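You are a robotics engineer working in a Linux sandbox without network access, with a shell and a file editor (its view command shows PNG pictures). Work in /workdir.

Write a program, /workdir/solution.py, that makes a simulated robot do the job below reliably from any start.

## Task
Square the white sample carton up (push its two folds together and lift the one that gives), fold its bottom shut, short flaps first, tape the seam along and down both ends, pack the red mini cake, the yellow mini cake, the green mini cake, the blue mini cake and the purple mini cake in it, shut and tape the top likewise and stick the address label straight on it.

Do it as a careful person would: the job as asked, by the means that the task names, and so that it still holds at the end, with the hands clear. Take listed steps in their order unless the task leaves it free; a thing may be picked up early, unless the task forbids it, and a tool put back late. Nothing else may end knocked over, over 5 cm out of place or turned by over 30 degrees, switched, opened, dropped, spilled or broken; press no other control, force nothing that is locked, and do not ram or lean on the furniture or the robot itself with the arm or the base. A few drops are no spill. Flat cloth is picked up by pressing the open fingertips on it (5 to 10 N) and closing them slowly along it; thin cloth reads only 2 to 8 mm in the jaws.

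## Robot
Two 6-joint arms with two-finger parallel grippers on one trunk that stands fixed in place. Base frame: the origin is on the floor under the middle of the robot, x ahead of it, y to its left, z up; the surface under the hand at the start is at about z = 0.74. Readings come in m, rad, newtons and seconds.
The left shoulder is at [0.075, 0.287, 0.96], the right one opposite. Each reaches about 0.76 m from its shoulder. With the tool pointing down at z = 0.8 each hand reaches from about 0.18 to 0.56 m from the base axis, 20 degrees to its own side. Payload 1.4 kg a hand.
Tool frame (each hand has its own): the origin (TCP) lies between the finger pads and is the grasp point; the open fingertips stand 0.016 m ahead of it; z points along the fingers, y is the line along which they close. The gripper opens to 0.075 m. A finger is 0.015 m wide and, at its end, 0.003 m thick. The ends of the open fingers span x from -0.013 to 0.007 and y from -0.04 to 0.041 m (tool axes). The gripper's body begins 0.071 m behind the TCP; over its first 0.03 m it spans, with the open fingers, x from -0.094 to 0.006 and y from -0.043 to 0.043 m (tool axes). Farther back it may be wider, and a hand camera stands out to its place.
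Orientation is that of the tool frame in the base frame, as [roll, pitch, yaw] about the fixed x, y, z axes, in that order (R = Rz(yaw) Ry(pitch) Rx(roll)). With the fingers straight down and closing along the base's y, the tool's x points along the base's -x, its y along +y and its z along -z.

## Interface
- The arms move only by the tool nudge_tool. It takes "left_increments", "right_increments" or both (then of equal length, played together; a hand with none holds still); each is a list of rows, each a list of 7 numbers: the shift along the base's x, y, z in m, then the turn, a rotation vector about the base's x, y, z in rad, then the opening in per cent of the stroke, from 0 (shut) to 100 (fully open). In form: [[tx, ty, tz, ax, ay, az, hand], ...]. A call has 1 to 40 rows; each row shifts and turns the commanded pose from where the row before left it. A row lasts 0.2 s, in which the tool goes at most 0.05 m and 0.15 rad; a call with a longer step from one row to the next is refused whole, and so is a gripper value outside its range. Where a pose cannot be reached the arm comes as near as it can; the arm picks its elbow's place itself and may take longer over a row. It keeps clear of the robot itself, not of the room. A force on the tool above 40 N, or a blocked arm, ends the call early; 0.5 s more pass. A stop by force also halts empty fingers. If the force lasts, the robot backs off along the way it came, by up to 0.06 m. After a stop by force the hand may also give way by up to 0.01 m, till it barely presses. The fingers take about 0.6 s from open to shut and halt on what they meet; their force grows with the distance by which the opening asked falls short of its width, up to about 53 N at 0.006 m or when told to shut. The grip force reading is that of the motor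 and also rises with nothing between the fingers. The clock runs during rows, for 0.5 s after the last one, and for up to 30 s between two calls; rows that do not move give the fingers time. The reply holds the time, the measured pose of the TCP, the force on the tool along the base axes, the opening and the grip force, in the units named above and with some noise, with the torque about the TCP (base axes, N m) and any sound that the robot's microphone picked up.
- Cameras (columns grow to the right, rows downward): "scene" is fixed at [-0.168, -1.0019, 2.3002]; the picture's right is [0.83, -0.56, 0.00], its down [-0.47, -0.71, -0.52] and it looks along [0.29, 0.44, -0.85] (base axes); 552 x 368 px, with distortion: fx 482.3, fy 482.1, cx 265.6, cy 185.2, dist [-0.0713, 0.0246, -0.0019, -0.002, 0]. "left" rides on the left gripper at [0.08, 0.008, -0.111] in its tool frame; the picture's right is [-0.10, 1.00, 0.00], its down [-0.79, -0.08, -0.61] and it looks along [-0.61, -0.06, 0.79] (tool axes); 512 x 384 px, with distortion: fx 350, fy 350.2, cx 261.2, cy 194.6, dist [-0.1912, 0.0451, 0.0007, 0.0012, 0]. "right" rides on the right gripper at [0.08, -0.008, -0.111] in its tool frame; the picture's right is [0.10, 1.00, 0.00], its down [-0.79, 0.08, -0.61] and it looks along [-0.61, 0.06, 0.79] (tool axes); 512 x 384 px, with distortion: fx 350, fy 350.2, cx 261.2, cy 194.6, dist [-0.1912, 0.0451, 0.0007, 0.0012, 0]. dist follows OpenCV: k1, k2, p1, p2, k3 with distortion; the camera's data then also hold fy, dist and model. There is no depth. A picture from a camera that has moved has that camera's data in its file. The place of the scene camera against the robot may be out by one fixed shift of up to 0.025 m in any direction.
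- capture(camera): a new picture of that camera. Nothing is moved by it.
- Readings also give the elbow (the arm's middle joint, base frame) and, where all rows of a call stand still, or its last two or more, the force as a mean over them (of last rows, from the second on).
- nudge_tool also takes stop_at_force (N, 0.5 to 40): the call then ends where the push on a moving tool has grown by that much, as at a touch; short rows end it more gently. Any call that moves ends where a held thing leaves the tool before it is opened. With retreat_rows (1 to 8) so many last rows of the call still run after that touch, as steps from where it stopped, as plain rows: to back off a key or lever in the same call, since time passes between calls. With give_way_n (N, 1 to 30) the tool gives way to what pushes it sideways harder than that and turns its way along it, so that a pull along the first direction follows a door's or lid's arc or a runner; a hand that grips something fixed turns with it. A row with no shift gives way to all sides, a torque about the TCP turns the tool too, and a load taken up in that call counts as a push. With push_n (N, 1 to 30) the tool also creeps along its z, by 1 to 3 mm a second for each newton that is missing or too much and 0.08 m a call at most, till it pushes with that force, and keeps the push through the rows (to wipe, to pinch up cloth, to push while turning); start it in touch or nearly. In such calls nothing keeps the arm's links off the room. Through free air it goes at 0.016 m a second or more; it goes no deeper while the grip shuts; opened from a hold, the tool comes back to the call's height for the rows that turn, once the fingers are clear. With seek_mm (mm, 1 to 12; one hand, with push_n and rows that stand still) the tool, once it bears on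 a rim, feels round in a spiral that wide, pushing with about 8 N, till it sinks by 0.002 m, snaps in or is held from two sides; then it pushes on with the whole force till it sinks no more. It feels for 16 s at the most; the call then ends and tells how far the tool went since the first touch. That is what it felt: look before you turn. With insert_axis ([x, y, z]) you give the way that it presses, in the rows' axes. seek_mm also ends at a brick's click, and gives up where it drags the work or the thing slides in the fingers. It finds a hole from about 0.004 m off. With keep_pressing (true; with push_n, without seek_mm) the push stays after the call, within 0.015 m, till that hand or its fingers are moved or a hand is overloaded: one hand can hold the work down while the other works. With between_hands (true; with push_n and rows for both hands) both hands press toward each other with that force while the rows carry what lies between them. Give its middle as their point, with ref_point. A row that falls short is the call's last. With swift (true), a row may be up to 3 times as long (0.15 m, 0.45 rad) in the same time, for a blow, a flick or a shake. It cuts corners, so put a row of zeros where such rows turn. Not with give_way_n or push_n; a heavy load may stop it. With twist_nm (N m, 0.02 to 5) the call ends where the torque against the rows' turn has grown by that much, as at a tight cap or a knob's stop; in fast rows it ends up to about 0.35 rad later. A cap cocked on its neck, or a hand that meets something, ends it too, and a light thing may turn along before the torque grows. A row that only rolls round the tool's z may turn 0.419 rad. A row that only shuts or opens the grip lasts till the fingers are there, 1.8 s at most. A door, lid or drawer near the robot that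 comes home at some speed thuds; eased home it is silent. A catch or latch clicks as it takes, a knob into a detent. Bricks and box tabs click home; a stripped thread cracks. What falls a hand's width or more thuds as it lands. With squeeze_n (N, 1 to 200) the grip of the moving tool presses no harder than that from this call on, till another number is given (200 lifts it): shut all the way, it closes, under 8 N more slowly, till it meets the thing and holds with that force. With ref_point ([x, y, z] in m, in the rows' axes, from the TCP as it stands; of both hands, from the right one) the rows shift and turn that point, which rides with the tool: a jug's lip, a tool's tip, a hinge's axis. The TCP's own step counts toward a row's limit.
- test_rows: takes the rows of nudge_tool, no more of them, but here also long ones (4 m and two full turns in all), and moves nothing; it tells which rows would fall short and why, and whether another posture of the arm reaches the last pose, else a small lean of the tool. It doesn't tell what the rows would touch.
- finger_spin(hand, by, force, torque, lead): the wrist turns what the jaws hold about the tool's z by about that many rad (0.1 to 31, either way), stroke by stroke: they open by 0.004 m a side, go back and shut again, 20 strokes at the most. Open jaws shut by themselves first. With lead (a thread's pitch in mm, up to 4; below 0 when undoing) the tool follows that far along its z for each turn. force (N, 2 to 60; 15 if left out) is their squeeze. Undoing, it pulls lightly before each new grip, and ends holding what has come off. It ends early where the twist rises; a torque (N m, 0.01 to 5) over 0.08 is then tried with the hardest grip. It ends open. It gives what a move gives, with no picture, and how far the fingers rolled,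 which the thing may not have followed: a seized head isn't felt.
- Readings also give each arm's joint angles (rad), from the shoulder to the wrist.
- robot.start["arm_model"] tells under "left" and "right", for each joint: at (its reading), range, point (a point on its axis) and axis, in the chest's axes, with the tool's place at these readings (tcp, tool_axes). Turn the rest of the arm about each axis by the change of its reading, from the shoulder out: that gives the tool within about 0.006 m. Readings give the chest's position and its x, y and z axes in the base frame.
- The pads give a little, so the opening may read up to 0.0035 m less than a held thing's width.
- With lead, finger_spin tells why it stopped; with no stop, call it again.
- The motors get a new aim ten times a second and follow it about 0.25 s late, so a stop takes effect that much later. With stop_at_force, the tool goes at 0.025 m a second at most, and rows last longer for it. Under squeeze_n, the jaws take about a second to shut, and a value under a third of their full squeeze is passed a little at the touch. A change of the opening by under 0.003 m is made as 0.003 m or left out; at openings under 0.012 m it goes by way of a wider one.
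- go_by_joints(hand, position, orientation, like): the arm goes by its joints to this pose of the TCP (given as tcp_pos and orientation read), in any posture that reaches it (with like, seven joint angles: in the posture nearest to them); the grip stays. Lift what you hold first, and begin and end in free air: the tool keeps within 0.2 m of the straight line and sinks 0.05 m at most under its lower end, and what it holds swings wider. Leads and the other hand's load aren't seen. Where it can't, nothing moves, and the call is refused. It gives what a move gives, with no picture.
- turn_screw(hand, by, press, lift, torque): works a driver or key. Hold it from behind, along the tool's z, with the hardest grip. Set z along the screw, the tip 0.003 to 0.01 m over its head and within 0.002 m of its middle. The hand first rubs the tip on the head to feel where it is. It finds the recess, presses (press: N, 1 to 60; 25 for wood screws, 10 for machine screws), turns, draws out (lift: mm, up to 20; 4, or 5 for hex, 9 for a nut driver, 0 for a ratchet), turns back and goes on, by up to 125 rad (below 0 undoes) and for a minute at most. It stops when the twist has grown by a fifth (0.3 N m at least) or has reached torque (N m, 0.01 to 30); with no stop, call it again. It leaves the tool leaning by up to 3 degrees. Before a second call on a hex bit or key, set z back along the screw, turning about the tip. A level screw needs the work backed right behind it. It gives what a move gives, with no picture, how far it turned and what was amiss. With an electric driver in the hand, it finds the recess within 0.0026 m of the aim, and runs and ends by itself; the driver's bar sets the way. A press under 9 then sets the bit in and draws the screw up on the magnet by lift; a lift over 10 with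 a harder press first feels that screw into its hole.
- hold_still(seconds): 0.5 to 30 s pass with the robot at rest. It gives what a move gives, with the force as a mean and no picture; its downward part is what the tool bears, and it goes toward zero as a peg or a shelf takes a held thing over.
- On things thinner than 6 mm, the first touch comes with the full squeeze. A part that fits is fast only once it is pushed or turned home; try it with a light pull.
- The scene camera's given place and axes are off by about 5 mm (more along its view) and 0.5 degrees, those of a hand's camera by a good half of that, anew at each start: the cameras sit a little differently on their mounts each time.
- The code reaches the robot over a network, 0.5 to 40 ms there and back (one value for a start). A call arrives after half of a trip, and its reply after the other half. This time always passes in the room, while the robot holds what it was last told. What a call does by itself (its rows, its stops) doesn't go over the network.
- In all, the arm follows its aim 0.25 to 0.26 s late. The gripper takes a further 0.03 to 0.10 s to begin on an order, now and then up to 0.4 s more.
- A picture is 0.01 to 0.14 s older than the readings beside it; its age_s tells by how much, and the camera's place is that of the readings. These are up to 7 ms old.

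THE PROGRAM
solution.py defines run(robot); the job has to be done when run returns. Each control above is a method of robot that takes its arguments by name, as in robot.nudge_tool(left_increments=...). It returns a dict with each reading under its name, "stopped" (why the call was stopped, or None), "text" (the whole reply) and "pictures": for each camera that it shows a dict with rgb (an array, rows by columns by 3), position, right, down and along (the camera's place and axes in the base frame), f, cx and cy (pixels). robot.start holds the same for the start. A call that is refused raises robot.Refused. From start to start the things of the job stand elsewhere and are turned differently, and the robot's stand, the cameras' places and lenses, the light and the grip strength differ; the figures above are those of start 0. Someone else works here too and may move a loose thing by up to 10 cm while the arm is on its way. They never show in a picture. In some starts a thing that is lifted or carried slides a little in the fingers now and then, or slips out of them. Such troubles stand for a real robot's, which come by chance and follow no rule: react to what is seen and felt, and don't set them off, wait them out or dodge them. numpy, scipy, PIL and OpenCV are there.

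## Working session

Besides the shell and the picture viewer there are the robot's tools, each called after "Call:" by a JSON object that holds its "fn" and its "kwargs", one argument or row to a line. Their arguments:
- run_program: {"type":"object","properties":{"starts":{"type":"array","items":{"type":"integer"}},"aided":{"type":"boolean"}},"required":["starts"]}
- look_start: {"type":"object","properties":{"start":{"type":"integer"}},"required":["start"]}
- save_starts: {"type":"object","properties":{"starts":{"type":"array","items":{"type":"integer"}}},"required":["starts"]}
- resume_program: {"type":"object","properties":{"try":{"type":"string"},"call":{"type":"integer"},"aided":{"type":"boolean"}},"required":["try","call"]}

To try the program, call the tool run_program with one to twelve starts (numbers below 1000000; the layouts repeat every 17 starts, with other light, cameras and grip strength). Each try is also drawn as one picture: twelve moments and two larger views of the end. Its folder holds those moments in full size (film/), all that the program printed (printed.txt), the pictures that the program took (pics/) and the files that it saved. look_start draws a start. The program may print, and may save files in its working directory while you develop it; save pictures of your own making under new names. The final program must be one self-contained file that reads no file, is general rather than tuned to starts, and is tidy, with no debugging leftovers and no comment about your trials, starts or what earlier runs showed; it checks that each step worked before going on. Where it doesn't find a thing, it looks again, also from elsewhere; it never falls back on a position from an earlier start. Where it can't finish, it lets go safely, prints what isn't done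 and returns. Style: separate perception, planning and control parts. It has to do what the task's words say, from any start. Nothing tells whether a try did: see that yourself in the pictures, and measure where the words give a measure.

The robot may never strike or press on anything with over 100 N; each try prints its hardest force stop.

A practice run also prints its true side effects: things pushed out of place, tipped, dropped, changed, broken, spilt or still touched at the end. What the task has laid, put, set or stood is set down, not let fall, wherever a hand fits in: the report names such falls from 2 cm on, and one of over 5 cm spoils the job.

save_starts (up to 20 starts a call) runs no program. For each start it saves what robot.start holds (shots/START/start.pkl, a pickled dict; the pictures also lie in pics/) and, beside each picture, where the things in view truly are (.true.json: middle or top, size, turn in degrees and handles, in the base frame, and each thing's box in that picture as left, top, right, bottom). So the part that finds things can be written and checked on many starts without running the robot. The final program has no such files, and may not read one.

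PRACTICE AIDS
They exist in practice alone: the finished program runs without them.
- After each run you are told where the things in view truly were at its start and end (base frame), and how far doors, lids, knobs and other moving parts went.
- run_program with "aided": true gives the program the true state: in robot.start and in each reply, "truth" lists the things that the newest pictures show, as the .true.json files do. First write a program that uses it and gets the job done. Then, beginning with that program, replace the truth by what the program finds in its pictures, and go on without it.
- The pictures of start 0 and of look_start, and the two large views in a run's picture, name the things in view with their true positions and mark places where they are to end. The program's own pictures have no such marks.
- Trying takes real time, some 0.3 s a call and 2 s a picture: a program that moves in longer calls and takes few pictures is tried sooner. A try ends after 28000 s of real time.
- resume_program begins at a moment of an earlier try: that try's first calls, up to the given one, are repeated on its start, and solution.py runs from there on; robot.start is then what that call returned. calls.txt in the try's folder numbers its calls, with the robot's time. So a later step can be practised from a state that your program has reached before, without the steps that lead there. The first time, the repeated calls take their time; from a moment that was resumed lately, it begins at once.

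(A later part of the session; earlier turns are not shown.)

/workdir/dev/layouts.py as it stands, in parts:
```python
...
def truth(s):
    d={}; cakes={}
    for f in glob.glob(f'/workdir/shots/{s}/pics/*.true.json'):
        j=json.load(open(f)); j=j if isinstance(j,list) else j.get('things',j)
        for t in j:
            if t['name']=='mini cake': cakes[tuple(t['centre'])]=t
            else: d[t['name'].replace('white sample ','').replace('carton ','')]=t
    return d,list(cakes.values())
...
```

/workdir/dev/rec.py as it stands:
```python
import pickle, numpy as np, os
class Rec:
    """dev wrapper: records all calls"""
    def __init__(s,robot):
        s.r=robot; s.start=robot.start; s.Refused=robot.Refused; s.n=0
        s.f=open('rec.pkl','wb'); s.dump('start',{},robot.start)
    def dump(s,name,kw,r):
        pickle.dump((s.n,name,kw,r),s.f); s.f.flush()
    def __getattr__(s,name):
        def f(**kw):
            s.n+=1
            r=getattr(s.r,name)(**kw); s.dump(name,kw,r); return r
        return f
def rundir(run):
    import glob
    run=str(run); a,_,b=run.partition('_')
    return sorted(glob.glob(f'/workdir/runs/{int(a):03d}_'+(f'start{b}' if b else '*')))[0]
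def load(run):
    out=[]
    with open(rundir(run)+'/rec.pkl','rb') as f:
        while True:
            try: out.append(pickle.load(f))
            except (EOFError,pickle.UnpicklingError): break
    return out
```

```bash
cd /workdir/dev; for f in exp3 exp4 exp5 exp6 exp9 exp10 exp11 exp12 exp13 survey; do echo "#### $f"; cat $f.py; done; cat mont.py; ls ../runs ../pics ../shots
```

```text
#### exp3
from survey import *
from rec import Rec
import pickle
def run(robot):
    robot=Rec(robot); arms=Arms(robot); t=time.time()
    views=survey(arms); sc=arms.look('scene'); t1=time.time()
    arms.model,mis=calibrate(views)
    pickle.dump((views,sc,arms.model),open('survey.pkl','wb'))
    log=open('log.txt','w'); print('misfit',mis,t1-t,time.time()-t1,file=log)
    # touch the table with each hand
    truth={t['name']:t for t in robot.start['truth']}
    c=np.array(truth['white sample carton back wall']['centre']) if 'white sample carton back wall' in truth else None
    if c is not None:
      for tilt in (0.15,0.8):
        T=placed(rz(azimuth(c-arm_base('right')))@ry(-tilt)@FINGERS_DOWN,(0,0,.016),c+vec(0,0,0.05))
        if arms.model['right'].margin(T)<0.02: continue
        arms.swing({'right':[arms.model['right'].joints_for(T)]},opening={'right':0})
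        for k in range(9):
            arms.go('right',shifted(T,vec(0,0,-0.03-0.004*k)))
            W=arms.where('right'); print(tilt,k,(tf(arms.aimed('right'),(0,0,.016))*1000).round(1),(tf(W,(0,0,.016))*1000).round(1),arms.force('right'),file=log)
        arms.go('right',T)
#### exp4
from lab import *
def run(robot):
    r,arms,_=restore(robot,'6_3','survey')
    c=r.truth['carton']; u=heading(c['yaw']*DEG); v=cross(EZ,u); o=vec(*c['centre'][:2],TABLE_Z)
    P=lambda a,b,z: o+a*u+b*v+z*EZ
    def hand(h,tilt,at,x):
        z=-EZ*np.cos(tilt)+SIDE[h]*u*np.sin(tilt)
        return placed(frame(z,x=x),TIP,at)
    L=lambda a,z,t: hand('left',t*DEG,P(a,0,z),-v)
    R=lambda a,z,t: hand('right',t*DEG,P(a,0,z),-v)
    arms.swing({'left':[arms.model['left'].joints_for(L(-.135,.07,30))],'right':[arms.model['right'].joints_for(R(.305,.07,10))]},opening={'left':0,'right':0})
    def show(tag):
        log(tag,r.state(),*[((tip(f(h))-o)@np.c_[u,v,EZ]*1000).round(1) for h in SIDE for f in (arms.where,)],[round(np.arcsin(arms.where(h)[:3,2]@u)/DEG) for h in SIDE],arms.pushing('left').round(1),arms.pushing('right').round(1))
    tl=32
    arms.follow({'left':[Step(L(-.130,0,tl),-2*EZ)],'right':[Step(R(.303,0,25),-2*EZ)]}); arms.look('scene'); show('down')
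    arms.look('left')
    for tr,z in ((25,.005),(25,.007),(25,.009),(25,.011),(5,.009),(5,.011),(5,0)):
      try:
        arms.go('right',R(.303,z,tr)); arms.settle({'right':R(.298,z,tr)},.0007,4); A=arms.aimed('right'); show(('at',tr,z))
        for F in (3,12,25):
            arms.follow({'left':[Step(L(-.125,0,tl),F*u-2*EZ)],'right':[Step(shifted(A,.008*-u),-F*u)]},speed=.03); show((tl,tr,F))
        for dz in (.007,.02):
            arms.follow({'right':[Step(shifted(A,.008*-u+dz*EZ),-F*u)]},speed=.03); show(('lift',dz))
        arms.look('right')
        if r.now.get('left wall',{}).get('now',0)>4 or r.now.get('right wall',{}).get('now',0)>4: break
        arms.follow({'right':[Step(shifted(A,.008*-u),-F*u)]})
        arms.follow({'left':[Step(L(-.125,0,tl),-2*EZ)],'right':[A]})
      except Failure as e: log(e)
    save('up',arms)
#### exp5
from lab import *
def run(robot):
    r,arms,_=restore(robot,'12_3','up')
    u=heading(-90*DEG); v=cross(EZ,u); o=vec(.374,-.226,TABLE_Z)
    P=lambda a,b,z: o+a*u+b*v+z*EZ
    def hand(h,tilt,at,x):
        z=-EZ*np.cos(tilt)+SIDE[h]*u*np.sin(tilt)
        return placed(frame(z,x=x),TIP,at)
    L=lambda a,z,t: hand('left',t*DEG,P(a,0,z),-v)
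    R=lambda a,z,t: hand('right',t*DEG,P(a,0,z),-v)
    def show(tag):
        log(tag,r.state(),*[((tip(f(h))-o)@np.c_[u,v,EZ]*1000).round(1) for h in SIDE for f in (arms.where,)],arms.pushing('right').round(1))
    arms.look('scene'); show('start')
    def arc(th,F,tilt=15):
        t=th*DEG; arms.go('right',Step(R(.123+.172*np.cos(t),.003+.172*np.sin(t),tilt),F*unit(-EZ-.15*u)),speed=.05); show((th,F))
    arc(112,8,25)
    arms.go('left',L(-.15,.03,32),L(-.22,.12,32),L(-.35,.15,32))
    arms.look('scene')
    for top,hold in ((128,.5),(128,20),(145,.5)):
        for th in np.arange(116,top+1,4): arc(th,6)
        arc(top,6); arms.rest(hold); show('held')
        for th in np.arange(top-4,101,-4): arc(th,2)
        arc(104,6)
    save('over',arms)
    for th in (100,95,90,85,80,75,70,65,60): arc(th,0,25)
    arms.go('right',shifted(arms.aimed('right'),.03*EZ)); arms.rest(1); show('free'); arms.rest(20); show('20s')
    arms.look('scene')
    save('free',arms)
#### exp6
from lab import *
def grasp(phi,at=(-.188,.032,-.007)): return pose(at,frame(vec(np.sin(phi),0,-np.cos(phi)),x=EX))
def upright(p,s,lean):
    h=np.cos(lean)*s+np.sin(lean)*EZ
    return pose(p,frame(cross(EZ,s),x=-h))
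def run(robot):
    r,arms,_=restore(robot,'6_3','survey'); views=[]
    g=r.truth['red tape gun']; G=pose(g['centre'],rz(g['yaw']*DEG))@pose((.1415,-.0505,0))
    H=grasp(25*DEG); T=G@H; com=tf(inv(H),(-.125,.045,0)); m=arms.model['right']
    def show(tag):
        W=arms.where('right')@inv(H); g=r.now.get('red tape gun',{})
        log(tag,r.n,'pred',tf(W,(-.1415,.0505,0)),'true',g.get('centre'),g.get('yaw'),g.get('tilt'),g.get('handles'),'predh',tf(W,(-.235,.032,0)),'w',arms.width('right'),arms.pushing('right',com).round(1),arms.force('right'),arms.reading['right_torque'])
    arms.swing({'right':[m.joints_for(shifted(T,.09*EZ))]},opening={'right':.05}); arms.look('scene')
    arms.go('right',T); arms.settle({'right':T}); show('at'); views.append(arms.look('right'))
    arms.grip('right',0,5); show('shut')
    for z in (.02,.05,.08): arms.go('right',shifted(T,z*EZ),speed=.05); show(z)
    arms.go('right',shifted(T,.06*EZ),speed=.05); show(z)
    arms.look('scene'); views.append(arms.look('right')); show('seen')
    save('held',arms)
    m.load=(.35,com)
    U=upright(vec(.46,-.42,.83),EY,75*DEG)@H
    arms.go('right',shifted(T,.14*EZ)); show('up')
    arms.swing({'right':[m.joints_for(U)]},speed=.12,turn=.4); arms.look('scene'); show('upright')
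    shot(arms,'left',vec(.42,-.05,1.02),vec(.44,-.42,.95),views); show('seen')
    shot(arms,'left',vec(.22,-.1,1.05),vec(.44,-.42,.95),views)
    save('upright',arms)
#### exp9
from exp6 import *
def run(robot):
    r,arms,_=restore(robot,'14_3','over')
    u=heading(-90*DEG); v=cross(EZ,u); o=vec(.374,-.226,TABLE_Z)
    P=lambda a,b,z: o+a*u+b*v+z*EZ
    def hand(h,tilt,at,x):
        z=-EZ*np.cos(tilt)+SIDE[h]*u*np.sin(tilt)
        return placed(frame(z,x=x),TIP,at)
    L=lambda a,z,t: hand('left',t*DEG,P(a,0,z),-v)
    R=lambda a,z,t: hand('right',t*DEG,P(a,0,z),-v)
    arms.go('right',*[R(.123+.172*np.cos(t),.003+.172*np.sin(t),25) for t in np.radians([100,95,90,85,80,75])],speed=.05)
    arms.go('right',R(.24,.18,0)); arms.look('scene'); log(r.state())
    save('square',arms)
    g=r.truth['red tape gun']; G=pose(g['centre'],rz(g['yaw']*DEG))@pose((.1415,-.0505,0)); log(g)
    H=grasp(25*DEG); T=G@H; com=tf(inv(H),(-.125,.045,0)); m=arms.model['right']; RP=inv(H)[:3,3]
    def show(tag):
        W=arms.where('right')@inv(H); g=r.now.get('red tape gun',{})
        log(tag,r.state(),'roller',W[:3,3],'err',tf(W,(-.1415,.0505,0))-g.get('centre',np.nan),'push',arms.pushing('right',RP).round(1),[k for k in r.now if 'tape' in k and 'gun' not in k])
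    arms.go('right',R(.3,.18,0))
    arms.swing({'right':[m.joints_for(shifted(T,.14*EZ))]},opening={'right':.05})
    arms.go('right',T); arms.settle({'right':T})
    arms.grip('right',0,5); m.load=(.42,com)
    arms.go('right',shifted(T,.07*EZ),speed=.05)
    arms.go('left',L(-.16,.1,32),L(-.128,.085,32)); arms.look('scene')
    save('held',arms)
    def S(x,y,F=(0,0,0)): return Step(pose((x,y,.828),rz(70*DEG))@H,F,RP)
    y=r.truth['carton']['centre'][1]-.1235-.012
    arms.go('right',S(.36,y-.03)); show('near'); arms.look('scene')
    arms.go('right',S(.36,y),speed=.03); show('touch')
    arms.go('right',S(.36,y,7*EY)); arms.rest(1); show('press')
    for x in (.38,.40,.42,.45): arms.go('right',S(x,y,7*EY),speed=.03); show(x)
    arms.look('scene'); save('laid',arms)
    arms.go('right',S(x,y),S(x+.02,y-.02),speed=.03); show('off')
    arms.look('scene')
#### exp10
from lab2 import *
def carry(arms,r,carton,centre,yaw,tip_by,squeeze=9,tilts=range(-28,35,4),lift=.02):
    T0=carton.T; u=T0[:3,0]*np.sign(-T0[1,0]); u=unit(u*vec(1,1,0)); c0=T0[:3,3]; y0=azimuth(u); c1=vec(*centre,0)
    def box(t,lift):
        R=rz((yaw-y0)*t)@expm(-u*t*tip_by)@T0[:3,:3]; c=c0+(c1-c0)*t
        low=min((b.T[:3,3]-c0)@(R@T0[:3,:3].T)[2]-np.abs((R@T0[:3,:3].T@b.T[:3,:3])[2])@b.half for b in carton.blocks())
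        c[2]=TABLE_Z-low+lift
        return pose(c,R)
    boxes=[T0]+[box(t,lift) for t in np.linspace(0,1,10)]+[box(1,-.002)]
    touching=[Carton(B,carton.flaps).blocks() for B in boxes]
    plan={}
    for h in SIDE:
        n=SIDE[h]*u; manners=[(b,s) for b in range(-35,50,5) for s in (1,-1)]
        def grip(b,s,tilt):
            d=np.cos(b*DEG)*cross(EZ,u)-np.sin(b*DEG)*EZ
            return inv(T0)@placed(frame(n,x=-s*d)@ry(-tilt*DEG),TIP,c0-n*.126)
        G=np.array([[grip(*m,t) for t in tilts] for m in manners])
        k,idx,m=roomiest(np.array([arms.merits(h,B@G,STROKE,('carton',),t) for B,t in zip(boxes,touching)]),2)
        plan[h]=[B@G[k,i] for B,i in zip(boxes,idx)]
        log(h,manners[k],[tilts[i] for i in idx],round(m,2),why(arms,h,plan[h],STROKE,('carton',),touching))
    inward=lambda h,B: B[:3,:3]@T0[:3,:3].T@u*SIDE[h]
    S=lambda h,k,F,out=0: Step(shifted(plan[h][k],-out*inward(h,boxes[k])),F*inward(h,boxes[k]))
    for h in SIDE: arms.travel(h,S(h,0,0,.025).T,STROKE)
    arms.follow({h:[S(h,0,0,.002),S(h,0,squeeze)] for h in SIDE},speed=.05); log('squeezed',cstate(r),[arms.pushing(h).round(1) for h in SIDE])
    for part in (range(1,6),range(6,11),[11]):
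        arms.follow({h:[S(h,B,squeeze) for B in part] for h in SIDE},speed=.08,turn=.4); arms.look('scene'); log(cstate(r),'plan',boxes[part[-1]][:3,3],boxes[part[-1]][:3,2].round(2),[arms.pushing(h).round(1) for h in SIDE])
    arms.follow({h:[S(h,-1,0),S(h,-1,0,.025)] for h in SIDE},speed=.05)
    arms.look('scene'); log('free',cstate(r))
def run(robot):
    r,arms,_=mover(robot,'20_3','square'); arms.look('scene')
    c=arms.things['carton']=true_carton(r); log(cstate(r))
    carry(arms,r,c,(.385,-.19),-110*DEG,0,tilts=range(-44,50,4),lift=0)
    c=arms.things['carton']=true_carton(r); keep('turned',arms)
    if c.T[1,0]<-.95: c=arms.things['carton']=Carton(pose((.385,-.19,.8285),rz(-20*DEG)@c.T[:3,:3]),c.flaps)
    carry(arms,r,c,(.39,-.18),-108*DEG,PI/2)
    arms.things['carton']=upended(true_carton(r))
    keep('stood',arms)
#### exp11
from lab2 import *
def run(robot):
    r,arms,_=mover(robot,'20_3','square'); arms.look('scene')
    c=arms.things['carton']=true_carton(r); log(cstate(r))
    h='right'
    for name,z,x,op in (('down',vec(0,0,-1),-EX,0),('flat side',vec(.7,0,-1),-EX,0),('back',vec(0,.6,-1),-EX,0),('open flat side',vec(.7,0,-1),-EX,STROKE)):
        T=lambda y,zz=.741: placed(frame(z,x=x),TIP,(.42,y,zz))
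        arms.travel(h,T(-.45,.78),op)
        for F,zz in ((0,.755),(15,.741)):
            arms.go(h,Step(T(-.45,zz)),Step(T(-.45,zz),-F*EZ),speed=.05)
            for y in (-.49,-.41,-.45):
                arms.go(h,Step(T(y,zz),-F*EZ),speed=.04); log(name,F,y,tip(arms.where(h)),arms.pushing(h).round(1),arms.force(h))
        arms.go(h,T(-.45),T(-.45,.78))
#### exp12
from lab2 import *
def run(robot):
    r,arms,_=mover(robot,'20_3','square'); arms.look('scene')
    c=arms.things['carton']=true_carton(r); log(cstate(r))
    u=c.T[:3,0]; c0=c.T[:3,3]
    def S(h,dz,F,out=0):
        n=SIDE[h]*u; a,b,p=np.radians((55,35,180) if h=='left' else (40,10,0)); z=np.cos(a)*(np.cos(b)*cross(EZ,u)-np.sin(b)*EZ)+np.sin(a)*n
        return Step(placed(frame(z,x=n)@rz(p),TIP,c0-n*(.126+out)+dz*EZ),F*n)
    def show(tag):
        log(tag,r.n,[r.now.get(k,{}).get('centre') for k in ('left wall','right wall')],r.now.get('right wall',{}).get('now'),*[tip(arms.where(h)) for h in SIDE],*[arms.pushing(h).round(1) for h in SIDE])
    for h in SIDE: arms.travel(h,S(h,0,0,.03).T,STROKE)
    for F in (8,16):
        arms.follow({h:[S(h,0,0,.002),S(h,0,F)] for h in SIDE},speed=.05); arms.look('scene'); show(('sq',F))
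        for dz in (.01,.02,.03,.04):
            arms.follow({h:[S(h,dz,F)] for h in SIDE},speed=.03); show(dz)
        arms.rest(3); show('3s')
        arms.look('left'); arms.look('right')
        arms.follow({h:[S(h,0,F),S(h,0,0),S(h,0,0,.01)] for h in SIDE},speed=.03); show('down')
#### exp13
from lab2 import *
def run(robot):
    r,arms,_=mover(robot,'6_3','survey'); arms.look('scene')
    h='right'; arms.things['carton']=[upright_block((.372,-.3),(.14,.21),.014)]
    for name,wall,t,sx,op in (('down','left wall',0,-1,STROKE),('flat 35','back wall',35,-1,STROKE),('flat 50','back wall',50,-1,STROKE),('back 35','back wall',-35,-1,STROKE),('flat 50','left wall',50,-1,STROKE)):
        c=r.truth[wall]['centre']; d=heading((55 if t>=0 else -100)*DEG); z=d*np.sin(t*DEG)-EZ*np.cos(t*DEG)
        T=lambda y,zz=c[2]+.003: placed(frame(z,x=sx*d),TIP,(c[0],c[1]+y,zz))
        arms.travel(h,T(0,.79),op)
        arms.go(h,Step(T(0)),Step(T(0),-15*EZ),speed=.05); out=[]
        for y in (-.04,.04,0):
            arms.go(h,Step(T(y),-15*EZ),speed=.04); out+=['%.0f'%(1000*(tip(arms.where(h))[1]-c[1])),'F %.1f'%arms.pushing(h)[1],'c %.0f |'%(1000*(r.now.get(wall,{}).get('centre',[0,np.nan])[1]-c[1]))]
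        log(name,wall,*out,tip(arms.where(h))[2]-c[2])
        arms.go(h,T(0),T(0,.79))
#### survey
from control import *
SURVEY = {
    "left": [(-0.4, -0.4, 2.1, 1.3, 1.3, -1.6), (0.8, 0.1, 2.1, 1.1, 2.4, -1.0), (0.6, 0.3, 1.4, 1.2, 1.8, -0.8),
             (0.6, 0.1, 1.6, 1.0, 1.6, 0.4), (0.4, -0.4, 2.3, 0.4, 1.2, 1.7), (0.2, 0.0, 2.2, 0.3, 0.8, 1.4),
             (0.2, 0.4, 1.7, 1.3, 0.8, 1.6), (0.0, 0.0, 1.5, 1.4, 1.57, 0.0)],
    "right": [(0.7, -0.1, 2.2, 0.5, 2.4, -0.9), (0.0, -0.2, 2.2, 0.7, 2.3, -1.8), (-0.8, 0.4, 1.4, 1.3, 1.6, -1.1),
              (-0.8, 0.0, 2.1, 0.9, 0.9, 1.4), (-0.3, 0.0, 1.7, 1.3, 1.8, 1.6), (0.4, 0.2, 1.3, 1.4, 1.5, 1.5),
              (0.2, 0.3, 1.9, 0.8, 0.8, 1.8), (0.0, -0.1, 1.5, 1.3, 1.57, 0.0)]}
PARK = {"left": vec(-0.5, -0.3, 1.7, 1.3, 1.57, 0), "right": vec(-0.7, -0.3, 1.7, 1.3, 1.57, 0)}
def survey(arms):
    views=[]
    arms.swing({h:[PARK[h]] for h in SIDE})
    for hand in SIDE:
        for q in SURVEY[hand]:
            arms.jump(hand,vec(*q)); arms.rest(); views.append(arms.look(hand))
        arms.jump(hand,PARK[hand])
    return views
import sys,glob,cv2,numpy as np
# usage: mont.py run pattern cols scale [first last]
from rec import rundir; run=rundir(sys.argv[1])
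fs=sorted(glob.glob(run+'/'+sys.argv[2]+'.png')); cols=int(sys.argv[3]); sc=float(sys.argv[4])
if len(sys.argv)>5: fs=fs[int(sys.argv[5]):(int(sys.argv[6]) if len(sys.argv)>6 else None)]
ims=[]
for f in fs:
    im=cv2.imread(f); im=cv2.resize(im,None,fx=sc,fy=sc,interpolation=cv2.INTER_AREA if sc<1 else cv2.INTER_CUBIC)
    cv2.putText(im,f.split('/')[-1][:-4],(3,14),0,0.5,(0,255,255),1); ims.append(im)
H=max(i.shape[0] for i in ims);W=max(i.shape[1] for i in ims)
ims=[np.pad(i,((0,H-i.shape[0]),(0,W-i.shape[1]),(0,0))) for i in ims]
while len(ims)%cols: ims.append(np.zeros_like(ims[0]))
cv2.imwrite('/workdir/tmp/m.png',np.vstack([np.hstack(ims[i:i+cols]) for i in range(0,len(ims),cols)]))
print(len(fs))
../pics:

../runs:
002_start1
003_start6
004_start6
005_start3
005_start4
006_start10
006_start11
006_start15
006_start3
007_start3
008_start3
009_start3
010_start3
011_start3
012_start3
013_start3
014_start3
015_start3
016_start3
017_start3
018_start3
019_start3
020_start3
021_start3
022_start3
023_start3
024_start3
025_start3
026_start3
027_start3
028_start3

../shots:
0
1
10
11
12
13
14
15
16
2
3
4
5
6
7
8
9
```

View /workdir/start0/pics/000_scene.png

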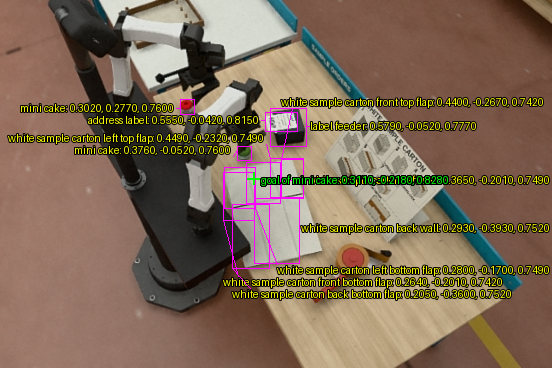

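```bash
cd /workdir/dev; cat views.py; cat layouts.py; cat rec.py; ls ../runs/028_start3 ../runs/028_start3/film; python -c "
import json;d=json.load(open('../shots/3/pics/000_scene.true.json'));print(json.dumps(d)[:6000])"
```

```text
from geometry import *


# =====================================================================================
# Perception: pictures and self-calibration
# =====================================================================================
class View:
    """A picture together with the place of its camera."""

    def __init__(self, picture, hand=None, joints=None, model=None):
        self.rgb = picture["rgb"]
        self.K = np.array([[picture["f"], 0, picture["cx"]], [0, picture.get("fy", picture["f"]), picture["cy"]], [0, 0, 1]])
        self.dist = np.array(picture.get("dist", np.zeros(5)), float)
        self.hand, self.joints = hand, joints
        self.T = pose(picture["position"], frame(picture["along"], x=picture["right"]))
        if hand:
            self.in_tool = inv(forward(hand, joints)) @ self.T
            self.sag = model.sag(joints)
            self.T = self.pose_under(model)

    def pose_under(self, model):
        return model.true_pose(self.joints, self.sag) @ self.in_tool @ model.mount

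    @property
    def eye(self):
        return self.T[:3, 3]

    def project(self, points):
        """Pixels of points; those behind or far beside the camera land outside the picture."""
        c = tf(inv(self.T), points)
        depth = np.maximum(c[..., 2], 1e-6)
        x, y = c[..., 0] / depth, c[..., 1] / depth
        r2 = x * x + y * y
        k1, k2, p1, p2, _ = self.dist
        k = 1 + k1 * r2 + k2 * r2 * r2
        uv = np.stack([self.K[0, 0] * (x * k + 2 * p1 * x * y + p2 * (r2 + 2 * x * x)) + self.K[0, 2],
                       self.K[1, 1] * (y * k + p1 * (r2 + 2 * y * y) + 2 * p2 * x * y) + self.K[1, 2]], -1)
        return np.where((r2 > 2)[..., None], -1000.0, uv)

    def shows(self, uv, border=3):
        height, width = self.rgb.shape[:2]
        return (uv[..., 0] > border) & (uv[..., 0] < width - 1 - border) & (uv[..., 1] > border) & (uv[..., 1] < height - 1 - border)

    def directions(self, uv):
        """Undistorted image-plane coordinates of pixels."""
        return cv2.undistortPointsIter(np.asarray(uv, float).reshape(-1, 1, 2), self.K, self.dist, None, None,
                                       (3, 20, 1e-6)).reshape(-1, 2)

    def rays(self, uv):
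        xy = self.directions(uv)
        return np.c_[xy, np.ones(len(xy))] @ self.T[:3, :3].T

    def at_height(self, uv, z):
        rays = self.rays(uv)
        return self.eye + rays * ((z - self.eye[2]) / rays[:, 2])[:, None]

    def sample(self, image, uv):
        """Image values at pixels given as an array of shape (rows, columns, 2)."""
        uv = uv.astype(np.float32)
        return cv2.remap(image, uv[..., 0], uv[..., 1], cv2.INTER_LINEAR)

    def not_dark(self):
        """Pixels well clear of the black gripper and of the picture's border."""
        value = cv2.blur(self.rgb.max(2), (3, 3))
        mask = np.pad((value > 0.45 * np.percentile(value, 80))[1:-1, 1:-1], 1)
        return cv2.erode(mask.astype(np.uint8), np.ones((9, 9), np.uint8))


def plane_grid(T, x_range, y_range, step):
    """Points of a rectangle in the xy plane of pose T; rows run along x, columns along y."""
    X, Y = np.meshgrid(np.arange(*x_range, step), np.arange(*y_range, step), indexing="ij")
    return tf(T, np.stack([X, Y, 0 * X], -1))


def table_features(view):
    """Specks and grain of the table top, found in the picture as it would look from straight above."""
    grid = plane_grid(pose((0, 0, TABLE_Z + 0.005)), (0.15, 0.9), (-0.85, 0.45), 0.001)
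    uv = view.project(grid)
    near = np.linalg.norm(grid - view.eye, axis=-1) < min(0.68, 2.1 * (view.eye[2] - TABLE_Z))
    weight = ((view.sample(view.not_dark().astype(np.float32), uv) > 0.99) & near).astype(np.float32)
    grey = view.sample(np.log(cv2.cvtColor(view.rgb, cv2.COLOR_RGB2GRAY).astype(np.float32) + 10), uv)

    def smooth(sigma):
        return cv2.GaussianBlur(grey * weight, (0, 0), sigma) / (cv2.GaussianBlur(weight, (0, 0), sigma) + 1e-6)

    texture = (128 + 110 * np.tanh((smooth(1) - smooth(8)) * weight / 0.08)).astype(np.uint8)
    sift = cv2.SIFT_create(contrastThreshold=0.02, edgeThreshold=8)
    found = sift.detect(texture, cv2.erode(weight.astype(np.uint8), np.ones((9, 9), np.uint8)))
    spots = sorted({(round(k.pt[0], 2), round(k.pt[1], 2)) for k in found if k.size < 12})
    if len(spots) < 20:
        return None
    keys, descriptors = sift.compute(texture, [cv2.KeyPoint(x, y, 7, 0) for x, y in spots])
    points = grid[0, 0] + 0.001 * np.array([(k.pt[1], k.pt[0], 0) for k in keys])
    pixels = view.project(points)
    colour = view.sample(cv2.blur(view.rgb, (7, 7)).astype(np.float32), pixels[:, None])[:, 0] + 1
    return dict(points=points.astype(np.float32), xy=view.directions(pixels), descriptors=descriptors,
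                warmth=np.log(colour[:, 0] / colour[:, 2]))


def match_features(a, b):
    """Index pairs of the features that two views share."""
    cost = (a["descriptors"] ** 2).sum(1)[:, None] + (b["descriptors"] ** 2).sum(1) - 2 * a["descriptors"] @ b["descriptors"].T
    for k in (0, 1):
        cost[np.abs(a["points"][:, k, None] - b["points"][:, k]) > 0.08] = 1e9
    i, j = np.arange(len(cost)), cost.argmin(1)
    best, mutual = cost[i, j], cost.argmin(0)[j] == i
    cost[i, j] = 1e9
    keep = mutual & (best < 0.64 * cost.min(1)) & (best < 1e8)
    i, j = i[keep], j[keep]
    if len(i) >= 10:
        _, inliers = cv2.findHomography(a["points"][i, :2] * 1000, b["points"][j, :2] * 1000, cv2.RANSAC, 4.0)
        if inliers is not None and inliers.sum() >= 10:
            return i[inliers.ravel() > 0], j[inliers.ravel() > 0]
    return i[:0], j[:0]


def feature_tracks(views):
    """Observations (view, point, direction) of points seen more than once, their rough places, and which are wood."""
    features = {k: f for k, f in enumerate(map(table_features, views)) if f}
    offsets = dict(zip(features, np.cumsum([0] + [len(f["xy"]) for f in features.values()])))
    links = [np.stack([offsets[a] + i, offsets[b] + j]) for a in features for b in features if a < b
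             for i, j in [match_features(features[a], features[b])]]
    links = np.concatenate(links, 1)
    seen_in = np.concatenate([np.full(len(f["xy"]), k) for k, f in features.items()])
    xy, places, warmth = (np.concatenate([f[name] for f in features.values()]) for name in ("xy", "points", "warmth"))
    _, label = connected_components(coo_matrix((np.ones(links.shape[1]), links), shape=(len(xy),) * 2), directed=False)
    count, view_count = np.bincount(label), np.bincount(np.unique(label * 100 + seen_in) // 100)
    keep = (count[label] >= 2) & (view_count[label] == count[label])
    seen_in, xy, places, warmth = seen_in[keep], xy[keep], places[keep], warmth[keep]
    point = np.unique(label[keep], return_inverse=True)[1]
    wood = np.zeros(len(point))
    for hand in SIDE:
        own = np.array([v.hand == hand for v in views])[seen_in]
        if own.sum() < 200:
            raise Failure("the %s camera shows too little of the table" % hand)
        low, high = np.percentile(warmth[own], (3, 90))
        wood[own] = np.abs(warmth[own] - np.median(warmth[own & (warmth > (low + high) / 2)])) < 0.12
    count = np.bincount(point)
    places = np.stack([np.bincount(point, places[:, k]) / count for k in range(3)], 1)
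    return seen_in, point, xy, places, np.bincount(point, wood) / count > 0.7


def skew(v):
    zero = 0 * v[:, 0]
    return np.array([[zero, -v[:, 2], v[:, 1]], [v[:, 2], zero, -v[:, 0]], [-v[:, 1], v[:, 0], zero]]).transpose(2, 0, 1)


def summed(index, values, size):
    total = np.zeros(size + values.shape[1:])
    np.add.at(total, index, values)
    return total


def calibrate(views, tracks=None):
    """Bundle adjustment of both arms' errors from views of the table. Returns the models and the misfit (px)."""
    seen_in, point, xy, places, wood = tracks or feature_tracks(views)
    n, m = len(views), len(places)
    spread = np.tile(ArmModel.SPREAD, 2)
    slack = np.tile(np.r_[[0.0003] * 3, [0.0012] * 3], n)

    def models_of(errors):
        return {hand: ArmModel(hand, errors[18 * k:18 * k + 18]) for k, hand in enumerate(SIDE)}

    def cameras(errors):
        models = models_of(errors)
        return [v.pose_under(models[v.hand]) for v in views]

    def tool_offsets(errors):
        models = models_of(errors)
        return np.concatenate([models[v.hand].true_pose(v.joints, v.sag)[:3, 3] - forward(v.hand, v.joints)[:3, 3]
                               for v in views]) / 0.012

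    errors, play = np.zeros(36), np.zeros(6 * n)
    for step in range(18):
        ideal, offsets = cameras(errors), tool_offsets(errors)
        if step % 6 == 0:
            nearby = [errors + e for e in np.eye(36) * 1e-5]
            by_error = np.array([np.concatenate([difference(A, B) for A, B in zip(ideal, cameras(e))]) for e in nearby]).T / 1e-5
            by_all = np.c_[by_error, np.eye(6 * n)]
            by_offset = np.c_[np.array([tool_offsets(e) - offsets for e in nearby]).T / 1e-5, np.zeros((3 * n, 6 * n))]
        T = np.array([moved(A, d) for A, d in zip(ideal, play.reshape(n, 6))])[seen_in]
        ray = places[point] - T[:, :3, 3]
        local = np.einsum("nji,nj->ni", T[:, :3, :3], ray)
        residual = (local[:, :2] / local[:, 2:] - xy) * 350
        by_point = np.zeros((len(ray), 2, 3))
        by_point[:, 0, 0] = by_point[:, 1, 1] = 350 / local[:, 2]
        by_point[:, :, 2] = -350 * local[:, :2] / local[:, 2:] ** 2
        by_point = by_point @ T[:, :3, :3].transpose(0, 2, 1)
        J = np.concatenate([-by_point, by_point @ skew(ray), by_point, residual[:, :, None]], 2)
        misfit = np.linalg.norm(residual, axis=1)
        N = J.transpose(0, 2, 1) @ J / (0.8 ** 2 * (1 + (misfit / max(0.6, 20 * 0.6 ** step)) ** 2))[:, None, None]
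        per_view, per_point = summed(seen_in, N[:, :6], (n,)), summed(point, N[:, 6:9], (m,))
        height = places[:, 2] - TABLE_Z
        flatness = np.where(wood, 1 / (0.001 ** 2 * (1 + (height / max(0.0015, 0.03 * 0.65 ** step)) ** 2)), 1 / 0.03 ** 2)
        per_point[:, 2, 8] += flatness
        per_point[:, 2, 9] += flatness * height
        V = np.linalg.inv(per_point[:, :, 6:9] + 100 * np.eye(3))
        W = summed((seen_in, point), N[:, :6, 6:9], (n, m)).transpose(0, 2, 1, 3).reshape(6 * n, m, 3)
        Y = np.einsum("anj,njk->ank", W, V).reshape(6 * n, -1)
        A = -Y @ W.reshape(6 * n, -1).T
        for k in range(n):
            A[6 * k:6 * k + 6, 6 * k:6 * k + 6] += per_view[k, :, :6]
        gradient = per_view[:, :, 9].ravel() - Y @ per_point[:, :, 9].ravel()
        prior = 1 / np.r_[spread, slack] ** 2
        change = -np.linalg.solve(by_all.T @ A @ by_all + by_offset.T @ by_offset + np.diag(prior),
                                  by_all.T @ gradient + by_offset.T @ offsets + prior * np.r_[errors, play])
        errors, play = errors + change[:36], play + change[36:]
        places = places - np.einsum("njk,nk->nj", V, per_point[:, :, 9] + np.einsum("anj,a->nj", W, by_all @ change))
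    models = models_of(errors)
    for view, d in zip(views, play.reshape(n, 6)):
        view.T = moved(view.pose_under(models[view.hand]), d)
    return models, float(np.median(misfit))
from lab import *
import glob
def truth(s):
    d={}; cakes={}
    for f in glob.glob(f'/workdir/shots/{s}/pics/*.true.json'):
        j=json.load(open(f)); j=j if isinstance(j,list) else j.get('things',j)
        for t in j:
            if t['name']=='mini cake': cakes[tuple(t['centre'])]=t
            else: d[t['name'].replace('white sample ','').replace('carton ','')]=t
    return d,list(cakes.values())
if __name__=='__main__':
  ims=[]
  for s in range(17):
    st=pickle.load(open(f'/workdir/shots/{s}/start.pkl','rb')); v=View(st['pictures']['scene'])
    step=.004; g=plane_grid(pose((0,0,.745)),(0,1.0),(-.9,.5),step); im=v.sample(v.rgb,v.project(g)).copy()
    px=lambda p:(int((p[1]+.9)/step),int(p[0]/step))
    d,ck=truth(s)
    for k in np.arange(0,1,.1): cv2.line(im,px((k,-.9)),px((k,-.87)),(0,0,0)); cv2.line(im,px((k,-.01)),px((k,.01)),(0,0,0))
    for n in ('label feeder','red tape gun','carton'):
        if n in d:
            t=d[n]; a=heading(t['yaw']*DEG); b=cross(EZ,a); c=vec(*t['centre']); L,W=t['size'][:2]
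            if n=='carton': c=c+.085*a; L,W=.41,.27
            cv2.polylines(im,[np.array([px(c+i*L/2*a+j*W/2*b) for i,j in ((1,1),(1,-1),(-1,-1),(-1,1))])],1,(255,0,255))
    for t in ck: cv2.circle(im,px(t['centre']),7,(0,0,255))
    for y in (.3,-.3): cv2.circle(im,px((.06,y)),5,(0,255,0),-1)
    im=im[::-1,::-1,::-1].copy(); cv2.putText(im,str(s),(3,16),0,.6,(0,255,255),2); ims.append(im)
  ims+=[ims[0]*0]*3
  cv2.imwrite('../tmp/m.png',np.vstack([np.hstack(ims[i:i+5]) for i in range(0,20,5)]))
import pickle, numpy as np, os
class Rec:
    """dev wrapper: records all calls"""
    def __init__(s,robot):
        s.r=robot; s.start=robot.start; s.Refused=robot.Refused; s.n=0
        s.f=open('rec.pkl','wb'); s.dump('start',{},robot.start)
    def dump(s,name,kw,r):
        pickle.dump((s.n,name,kw,r),s.f); s.f.flush()
    def __getattr__(s,name):
        def f(**kw):
            s.n+=1
            r=getattr(s.r,name)(**kw); s.dump(name,kw,r); return r
        return f
def rundir(run):
    import glob
    run=str(run); a,_,b=run.partition('_')
    return sorted(glob.glob(f'/workdir/runs/{int(a):03d}_'+(f'start{b}' if b else '*')))[0]
def load(run):
    out=[]
    with open(rundir(run)+'/rec.pkl','rb') as f:
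        while True:
            try: out.append(pickle.load(f))
            except (EOFError,pickle.UnpicklingError): break
    return out
../runs/028_start3:
calls.txt
ck_turned.pkl
film
film.png
log.txt
pics
printed.txt
rec.pkl
solution.py

../runs/028_start3/film:
00_143s.png
01_148s.png
02_149s.png
03_149s.png
04_156s.png
05_159s.png
06_161s.png
07_162s.png
08_163s.png
09_163s.png
10_171s.png
11_171s.png
{"time_s": 0.0, "things": [{"name": "white sample carton", "centre": [0.372, -0.214, 0.742], "size": [0.24, 0.101, 0.004], "yaw": -88.0, "tilt": 0, "foot_top_z": [0.74, 0.743]}, {"name": "mini cake", "centre": [0.294, 0.19, 0.76], "size": [0.055, 0.055, 0.04], "yaw": 18.0, "tilt": 0, "foot_top_z": [0.74, 0.78], "box": [105, 105, 128, 127]}, {"name": "white sample carton inside", "top": [0.327, -0.216, 0.828], "size": [0.228, 0.158], "yaw": -88.0}, {"name": "mini cake", "centre": [0.327, 0.031, 0.76], "size": [0.055, 0.055, 0.04], "yaw": -106.0, "tilt": 0, "foot_top_z": [0.74, 0.78], "box": [139, 130, 163, 155]}, {"name": "mini cake", "centre": [0.42, -0.016, 0.76], "size": [0.055, 0.055, 0.04], "yaw": -171.0, "tilt": 0, "foot_top_z": [0.74, 0.78], "box": [182, 127, 206, 152]}, {"name": "mini cake", "centre": [0.541, -0.087, 0.76], "size": [0.055, 0.055, 0.04], "yaw": 9.0, "tilt": 0, "foot_top_z": [0.74, 0.78], "box": [241, 126, 264, 150]}, {"name": "mini cake", "centre": [0.376, 0.221, 0.76], "size": [0.055, 0.055, 0.04], "yaw": -108.0, "tilt": 0, "foot_top_z": [0.74, 0.78], "box": [131, 91, 153, 112]}, {"name": "address label", "centre": [0.537, 0.071, 0.815], "size": [0.076, 0.114, 0.0], "yaw": -88.0, "tilt": 0, "foot_top_z": [0.814, 0.816], "box": [191, 78, 245, 104]}, {"name": "white sample carton left bottom flap", "centre": [0.28, -0.183, 0.749], "handles": [[0.247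, -0.212, 0.75]], "moves": "turns", "axis": [0.04, -1.0, 0.03], "pivot": [0.323, -0.181, 0.749], "now": 0.0, "shut_open": [90.0, 0.0], "box": [135, 177, 207, 240]}, {"name": "white sample carton left wall", "centre": [0.37, -0.179, 0.749], "moves": "turns", "axis": [-1.0, -0.04, 0.0], "pivot": [0.374, -0.264, 0.75], "now": 2.0, "shut_open": [90.0, 0.0], "box": [170, 161, 246, 220]}, {"name": "white sample carton front bottom flap", "centre": [0.278, -0.218, 0.742], "handles": [[0.242, -0.181, 0.742]], "moves": "turns", "axis": [-0.04, 1.0, 0.0], "pivot": [0.321, -0.216, 0.742], "now": 0.0, "shut_open": [90.0, 0.0], "box": [134, 195, 205, 268]}, {"name": "white sample carton left top flap", "centre": [0.46, -0.175, 0.749], "handles": [[0.495, -0.174, 0.749]], "moves": "turns", "axis": [-0.04, 1.0, -0.03], "pivot": [0.417, -0.177, 0.749], "now": 0.0, "shut_open": [90.0, 0.0], "box": [208, 149, 279, 201]}, {"name": "white sample carton front top flap", "centre": [0.465, -0.21, 0.742], "handles": [[0.5, -0.209, 0.742]], "moves": "turns", "axis": [0.04, -1.0, 0.0], "pivot": [0.422, -0.212, 0.742], "now": 0.0, "shut_open": [90.0, 0.0], "box": [239, 149, 280, 201]}, {"name": "white sample carton back bottom flap", "centre": [0.285, -0.388, 0.752], "handles": [[0.252, -0.428, 0.752]], "moves": "turns", "axis": [0.04, -1.0, 0.0], "pivot": [0.328, -0.386, 0.752], "now": 0.0, "shut_open": [90.0, 0.0], "box": [167, 223, 276, 335]}, {"name": "white sample carton back wall", "centre": [0.379, -0.384, 0.752], "moves": "turns", "axis": [-1.0, -0.04, 0.0], "pivot": [0.384, -0.504, 0.75], "now": 178.0, "shut_open": [90.0, 0.0], "box": [206, 201, 324, 310]}, {"name": "white sample carton right bottom flap", "centre": [0.29, -0.423, 0.745], "handles": [[0.255, -0.397, 0.744]], "moves": "turns",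 "axis": [-0.04, 1.0, -0.03], "pivot": [0.334, -0.421, 0.745], "now": -0.0, "shut_open": [90.0, 0.0], "box": [235, 308, 277, 336]}]}
```

```bash
cd /workdir/dev; python layouts.py; python - <<'E'
from layouts import *
for s in range(17):
    d,ck=truth(s); c=d.get('carton',{}); f=d.get('label feeder',{}); g=d.get('red tape gun',{})
    print(s,'carton',c.get('centre',[0])[:2],c.get('yaw'),'feeder',f.get('centre',[0])[:2],f.get('yaw'),'gun',g.get('centre',[0])[:2],g.get('yaw'),'cakes',sorted([(round(t['centre'][1],2),round(t['centre'][0],2)) for t in ck])[:3])
E
for r in 023 024 025 026 027; do echo == $r; head -c 2500 ../runs/${r}_start3/log.txt | grep -v TEXT; done
```

```text
0 carton [0.352, -0.234] -110.0 feeder [0.579, -0.052] -113.0 gun [0] None cakes [(-0.05, 0.38), (0.04, 0.26), (0.13, 0.33)]
1 carton [0] None feeder [0] None gun [0] None cakes [(0.03, 0.59), (0.06, 0.45), (0.16, 0.44)]
2 carton [0.429, -0.158] -62.0 feeder [0] None gun [0] None cakes [(0.04, 0.3), (0.06, 0.39), (0.07, 0.49)]
3 carton [0.372, -0.214] -88.0 feeder [0] None gun [0] None cakes [(-0.09, 0.54), (-0.02, 0.42), (0.03, 0.33)]
4 carton [0.49, -0.233] -90.0 feeder [0] None gun [0] None cakes [(-0.04, 0.53), (-0.01, 0.35), (0.19, 0.58)]
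5 carton [0.549, -0.247] -110.0 feeder [0] None gun [0] None cakes [(-0.09, 0.39), (-0.05, 0.52), (0.04, 0.56)]
6 carton [0.376, -0.136] -96.0 feeder [0.563, 0.112] -96.0 gun [0.363, -0.562] 4.0 cakes [(0.01, 0.5), (0.14, 0.42), (0.19, 0.32)]
7 carton [0] None feeder [0] None gun [0] None cakes [(-0.14, 0.69), (0.01, 0.53), (0.11, 0.45)]
8 carton [0.396, -0.335] -112.0 feeder [0] None gun [0] None cakes [(-0.15, 0.51), (-0.1, 0.34), (0.03, 0.41)]
9 carton [0.408, -0.235] -82.0 feeder [0.59, 0.144] -62.0 gun [0] None cakes [(-0.05, 0.36), (-0.01, 0.56), (0.04, 0.39)]
10 carton [0.434, -0.293] -46.0 feeder [0] None gun [0] None cakes [(-0.08, 0.36), (0.01, 0.26), (0.06, 0.43)]
11 carton [0.56, -0.272] -117.0 feeder [0] None gun [0] None cakes [(-0.08, 0.38), (-0.05, 0.5), (0.04, 0.54)]
12 carton [0.446, -0.323] -95.0 feeder [0] None gun [0] None cakes [(-0.15, 0.45), (-0.13, 0.36), (-0.04, 0.36)]
13 carton [0.473, -0.188] -48.0 feeder [0] None gun [0] None cakes [(-0.02, 0.37), (0.06, 0.53), (0.11, 0.35)]
14 carton [0.502, -0.12] -71.0 feeder [0] None gun [0] None cakes [(0.07, 0.45), (0.11, 0.54), (0.17, 0.39)]
15 carton [0.312, -0.197] -97.0 feeder [0.489, 0.171] -81.0 gun [0] None cakes [(-0.01, 0.25), (0.03, 0.36), (0.13, 0.23)]
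16 carton [0.49, -0.29] -87.0 feeder [0.613, 0.039] -69.0 gun [0] None cakes [(-0.11, 0.4), (-0.11, 0.51), (0.02, 0.39)]
== 023
[142] kw=86.9 ltf=1.3 lw=93.1 rbf=0.2 rw=93.1 c=[ 0.374 -0.219  0.828] yaw -90 z=[ 1.   -0.01  0.  ]
down 0 -0.49 [ 0.422 -0.489  0.76 ] [-0.3 -0.4 -1.8] [-5.4  2.1  1.3]
down 0 -0.41 [ 0.418 -0.412  0.752] [0.4 0.2 1.5] [ 4.5 -2.4 -2.2]
down 0 -0.45 [ 0.422 -0.449  0.76 ] [-0.3 -0.3 -1.9] [-3.4  2.5  0.5]
down 15 -0.49 [ 0.42  -0.452  0.736] [ -1.2  -4.9 -13.8] [-3.2  7.7 13.6]
down 15 -0.41 [ 0.422 -0.444  0.737] [  0.6   5.3 -10.7] [ 1.4 -7.3 10.3]
down 15 -0.45 [ 0.421 -0.449  0.737] [ -0.3   0.1 -13.1] [-3.5  1.3 12.9]
flat side 0 -0.49 [ 0.421 -0.49   0.759] [ 1.  -0.2 -2.2] [-2.2  1.8  0.8]
flat side 0 -0.41 [ 0.419 -0.41   0.752] [-0.6 -0.1  1.9] [ 2.4 -1.8 -1.9]
flat side 0 -0.45 [ 0.421 -0.45   0.758] [ 1.  -0.2 -2.2] [-3.   2.8  2.2]
flat side 15 -0.49 [ 0.415 -0.451  0.74 ] [  0.3  -4.6 -18.1] [-0.1  8.1 17.3]
flat side 15 -0.41 [ 0.415 -0.442  0.74 ] [ -0.8   5.4 -10.6] [ 0.7 -6.5 10.8]
flat side 15 -0.45 [ 0.413 -0.447  0.739] [  1.6  -0.2 -17. ] [-2.1  2.1 14.6]
back 0 -0.49 [ 0.423 -0.489  0.76 ] [-0.5  0.2 -1.3] [-6.4  4.3  1.1]
back 0 -0.41 [ 0.416 -0.412  0.75 ] [0.6 0.  1. ] [ 7.  -4.5 -2.2]
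back 0 -0.45 [ 0.423 -0.447  0.76 ] [-0.5 -0.2 -1. ] [-5.7  4.4  1. ]
back 15 -0.49 [ 0.424 -0.458  0.736] [-0.9 -6.2 -9.9] [-5.7 11.1 10.1]
back 15 -0.41 [ 0.426 -0.451  0.737] [  0.9   5.8 -17.2] [ 1.9 -8.4 15.8]
back 15 -0.45 [ 0.424 -0.456  0.736] [ -0.    0.4 -13.3] [-4.1  3.  13.2]
open flat side 0 -0.49 [ 0.42  -0.489  0.759] [ 1.3 -0.3 -2.7] [-3.3  3.5  2.3]
open flat side 0 -0.41 [ 0.418 -0.409  0.754] [ 0.6 -0.2 -0.4] [ 3.  -1.7 -0.3]
open flat side 0 -0.45 [ 0.42  -0.449  0.759] [ 1.8 -0.3 -3.5] [-2.7  1.3  1.6]
open flat side 15 -0.49 [ 0.41  -0.451  0.744] [  3.1  -4.2 -22.5] [-4.2 10.4 22.7]
open flat side 15 -0.41 [ 0.408 -0.441  0.743] [  4.7   3.3 -20.3] [-3.2 -9.2 16.8]
open flat side 15 -0.45 [ 0.407 -0.447  0.739] [  3.8  -0.3 -20.6] [-3.8  3.7 18.5]
== 024
[142] kw=86.9 ltf=1.3 lw=93.1 rbf=0.2 rw=93.1 c=[ 0.374 -0.219  0.828] yaw -90 z=[ 1.   -0.01  0.  ]
== 025
[142] kw=86.9 ltf=1.3 lw=93.1 rbf=0.2 rw=93.1 c=[ 0.374 -0.219  0.828] yaw -90 z=[ 1.   -0.01  0.  ]
('sq', 8) 146 [[0.374, -0.096, 0.829], [0.374, -0.34, 0.829]] 90.2 [ 0.372 -0.095  0.832] [ 0.372 -0.345  0.832] [ 1.6 -8.8 -0.9] [2.6 8.9 0. ]
0.01 147 [[0.375, -0.095, 0.829], [0.373, -0.339, 0.829]] 89.9 [ 0.371 -0.094  0.831] [ 0.371 -0.344  0.839] [-1.1 -5.6  1.2] [2.8 8.7 0.3]
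0.02 148 [[0.375, -0.095, 0.829], [0.373, -0.339, 0.829]] 89.9 [ 0.372 -0.094  0.841] [ 0.372 -0.344  0.849] [-2.1 -4.6  1.7] [1.9 8.3 0.1]
0.03 149 [[0.375, -0.095, 0.829], [0.373, -0.339, 0.829]] 90.0 [ 0.372 -0.094  0.851] [ 0.372 -0.344  0.86 ] [-2.3 -4.4  1.8] [2.2 8.4 0.2]
0.04 150 [[0.375, -0.095, 0.829], [0.373, -0.339, 0.829]] 90.0 [ 0.372 -0.094  0.86 ] [ 0.372 -0.344  0.87 ] [-2.6 -4.1  1.9] [2.3 8.5 0.2]
3s 151 [[0.375, -0.095, 0.829], [0.373, -0.339, 0.829]] 90.0 [ 0.372 -0.094  0.86 ] [ 0.372 -0.344  0.869] [-2.4 -4.2  1.8] [2.4 8.5 0.2]
down 154 [[0.375, -0.094, 0.829], [0.373, -0.338, 0.829]] 90.0 [ 0.374 -0.082  0.823] [ 0.373 -0.354  0.828] [-1.6  1.7  1.4] [ 0.6 -0.5  0.7]
('sq', 16) 156 [[0.375, -0.096, 0.829], [0.374, -0.339, 0.829]] 89.7 [ 0.369 -0.097  0.829] [ 0.37  -0.342  0.832] [  1.5 -16.3  -0.4] [ 1.2 15.7 -0.3]
0.01 157 [[0.375, -0.095, 0.829], [0.372, -0.338, 0.829]] 89.9 [ 0.368 -0.096  0.829] [ 0.369 -0.341  0.841] [ -1.5 -12.7   1.7] [ 2.6 15.8  0.6]
0.02 158 [[0.375, -0.095, 0.829], [0.372, -0.339, 0.829]] 90.0 [ 0.369 -0.096  0.84 ] [ 0.369 -0.341  0.849] [ -1.8 -12.5   1.8] [ 3.9 15.9  1.5]
0.03 159 [[0.375, -0.095, 0.829], [0.372, -0.339, 0.829]] 90.0 [ 0.369 -0.096  0.851] [ 0.37  -0.342  0.859] [ -1.8 -12.4   1.7] [ 4.5 15.9  1.8]
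0.04 160 [[0.375, -0.095, 0.829], [0.372, -0.339, 0.829]] 90.1 [ 0.37  -0.096  0.862] [ 0.37  -0.341  0.869] [ -1.8 -12.5   1.7] [ 2.9 15.6  1. ]
3s 161 [[0.375, -0.095, 0.829], [0.372, -0.339, 0.829]] 90.1 [ 0.37  -0.096  0.862] [ 0.37  -0.341  0.868] [ -1.8 -12.5   1.7] [ 3.  15.6  1.1]
down 164 [[0.375, -0.095, 0.829], [0.372, -0.338, 0.829]] 89.7 [ 0.374 -0.084  0.826] [ 0.373 -0.354  0.828] [-0.9  1.4  0.8] [-1.1 -0.4  0.1]
== 026
down -9 F -4.5 c -6 | 13 F 4.8 c 10 | 8 F -1.2 c 10 |
down open -17 F -3.2 c -12 | 17 F 3.6 c 15 | 12 F -1.7 c 15 |
down half -12 F -4.2 c -6 | 14 F 4.4 c 13 | 9 F -1.2 c 13 |
flat 15 -6 F -5.1 c -2 | 10 F 5.3 c 7 | 6 F -0.7 c 7 |
flat 40 1 F -0.1 c -1 | 1 F -0.1 c -1 | 1 F -0.1 c -1 |
back 15 3 F -7.6 c 1 | 11 F 6.7 c 2 | 8 F -0.2 c 2 |
side 15 4 F -10.1 c -1 | 11 F 5.9 c -1 | 7 F -1.4 c -1 |
side 45 -14 F -13.3 c -1 | 14 F 6.6 c 0 | 10 F -7.7 c -1 |
== 027
down left wall -9 F -4.2 c -5 | 14 F 3.7 c 10 | 10 F -1.2 c 10 | -0.0008946233045707963
flat 35 back wall -15 F -4.2 c -7 | -3 F 7.2 c -2 | -7 F 1.5 c -2 | -0.0009147624324612469
flat 50 back wall -41 F -0.1 c -1 | 40 F 1.0 c -1 | 1 F 0.2 c -1 | 0.0005247145710066681
back 35 back wall -26 F -4.9 c -16 | 8 F 9.1 c 15 | 3 F -2.5 c 16 | -0.0022535955585407663
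flat 50 left wall -40 F -1.2 c 0 | 35 F 1.2 c 0 | -1 F -1.3 c 0 | 0.0007844731568555918
```

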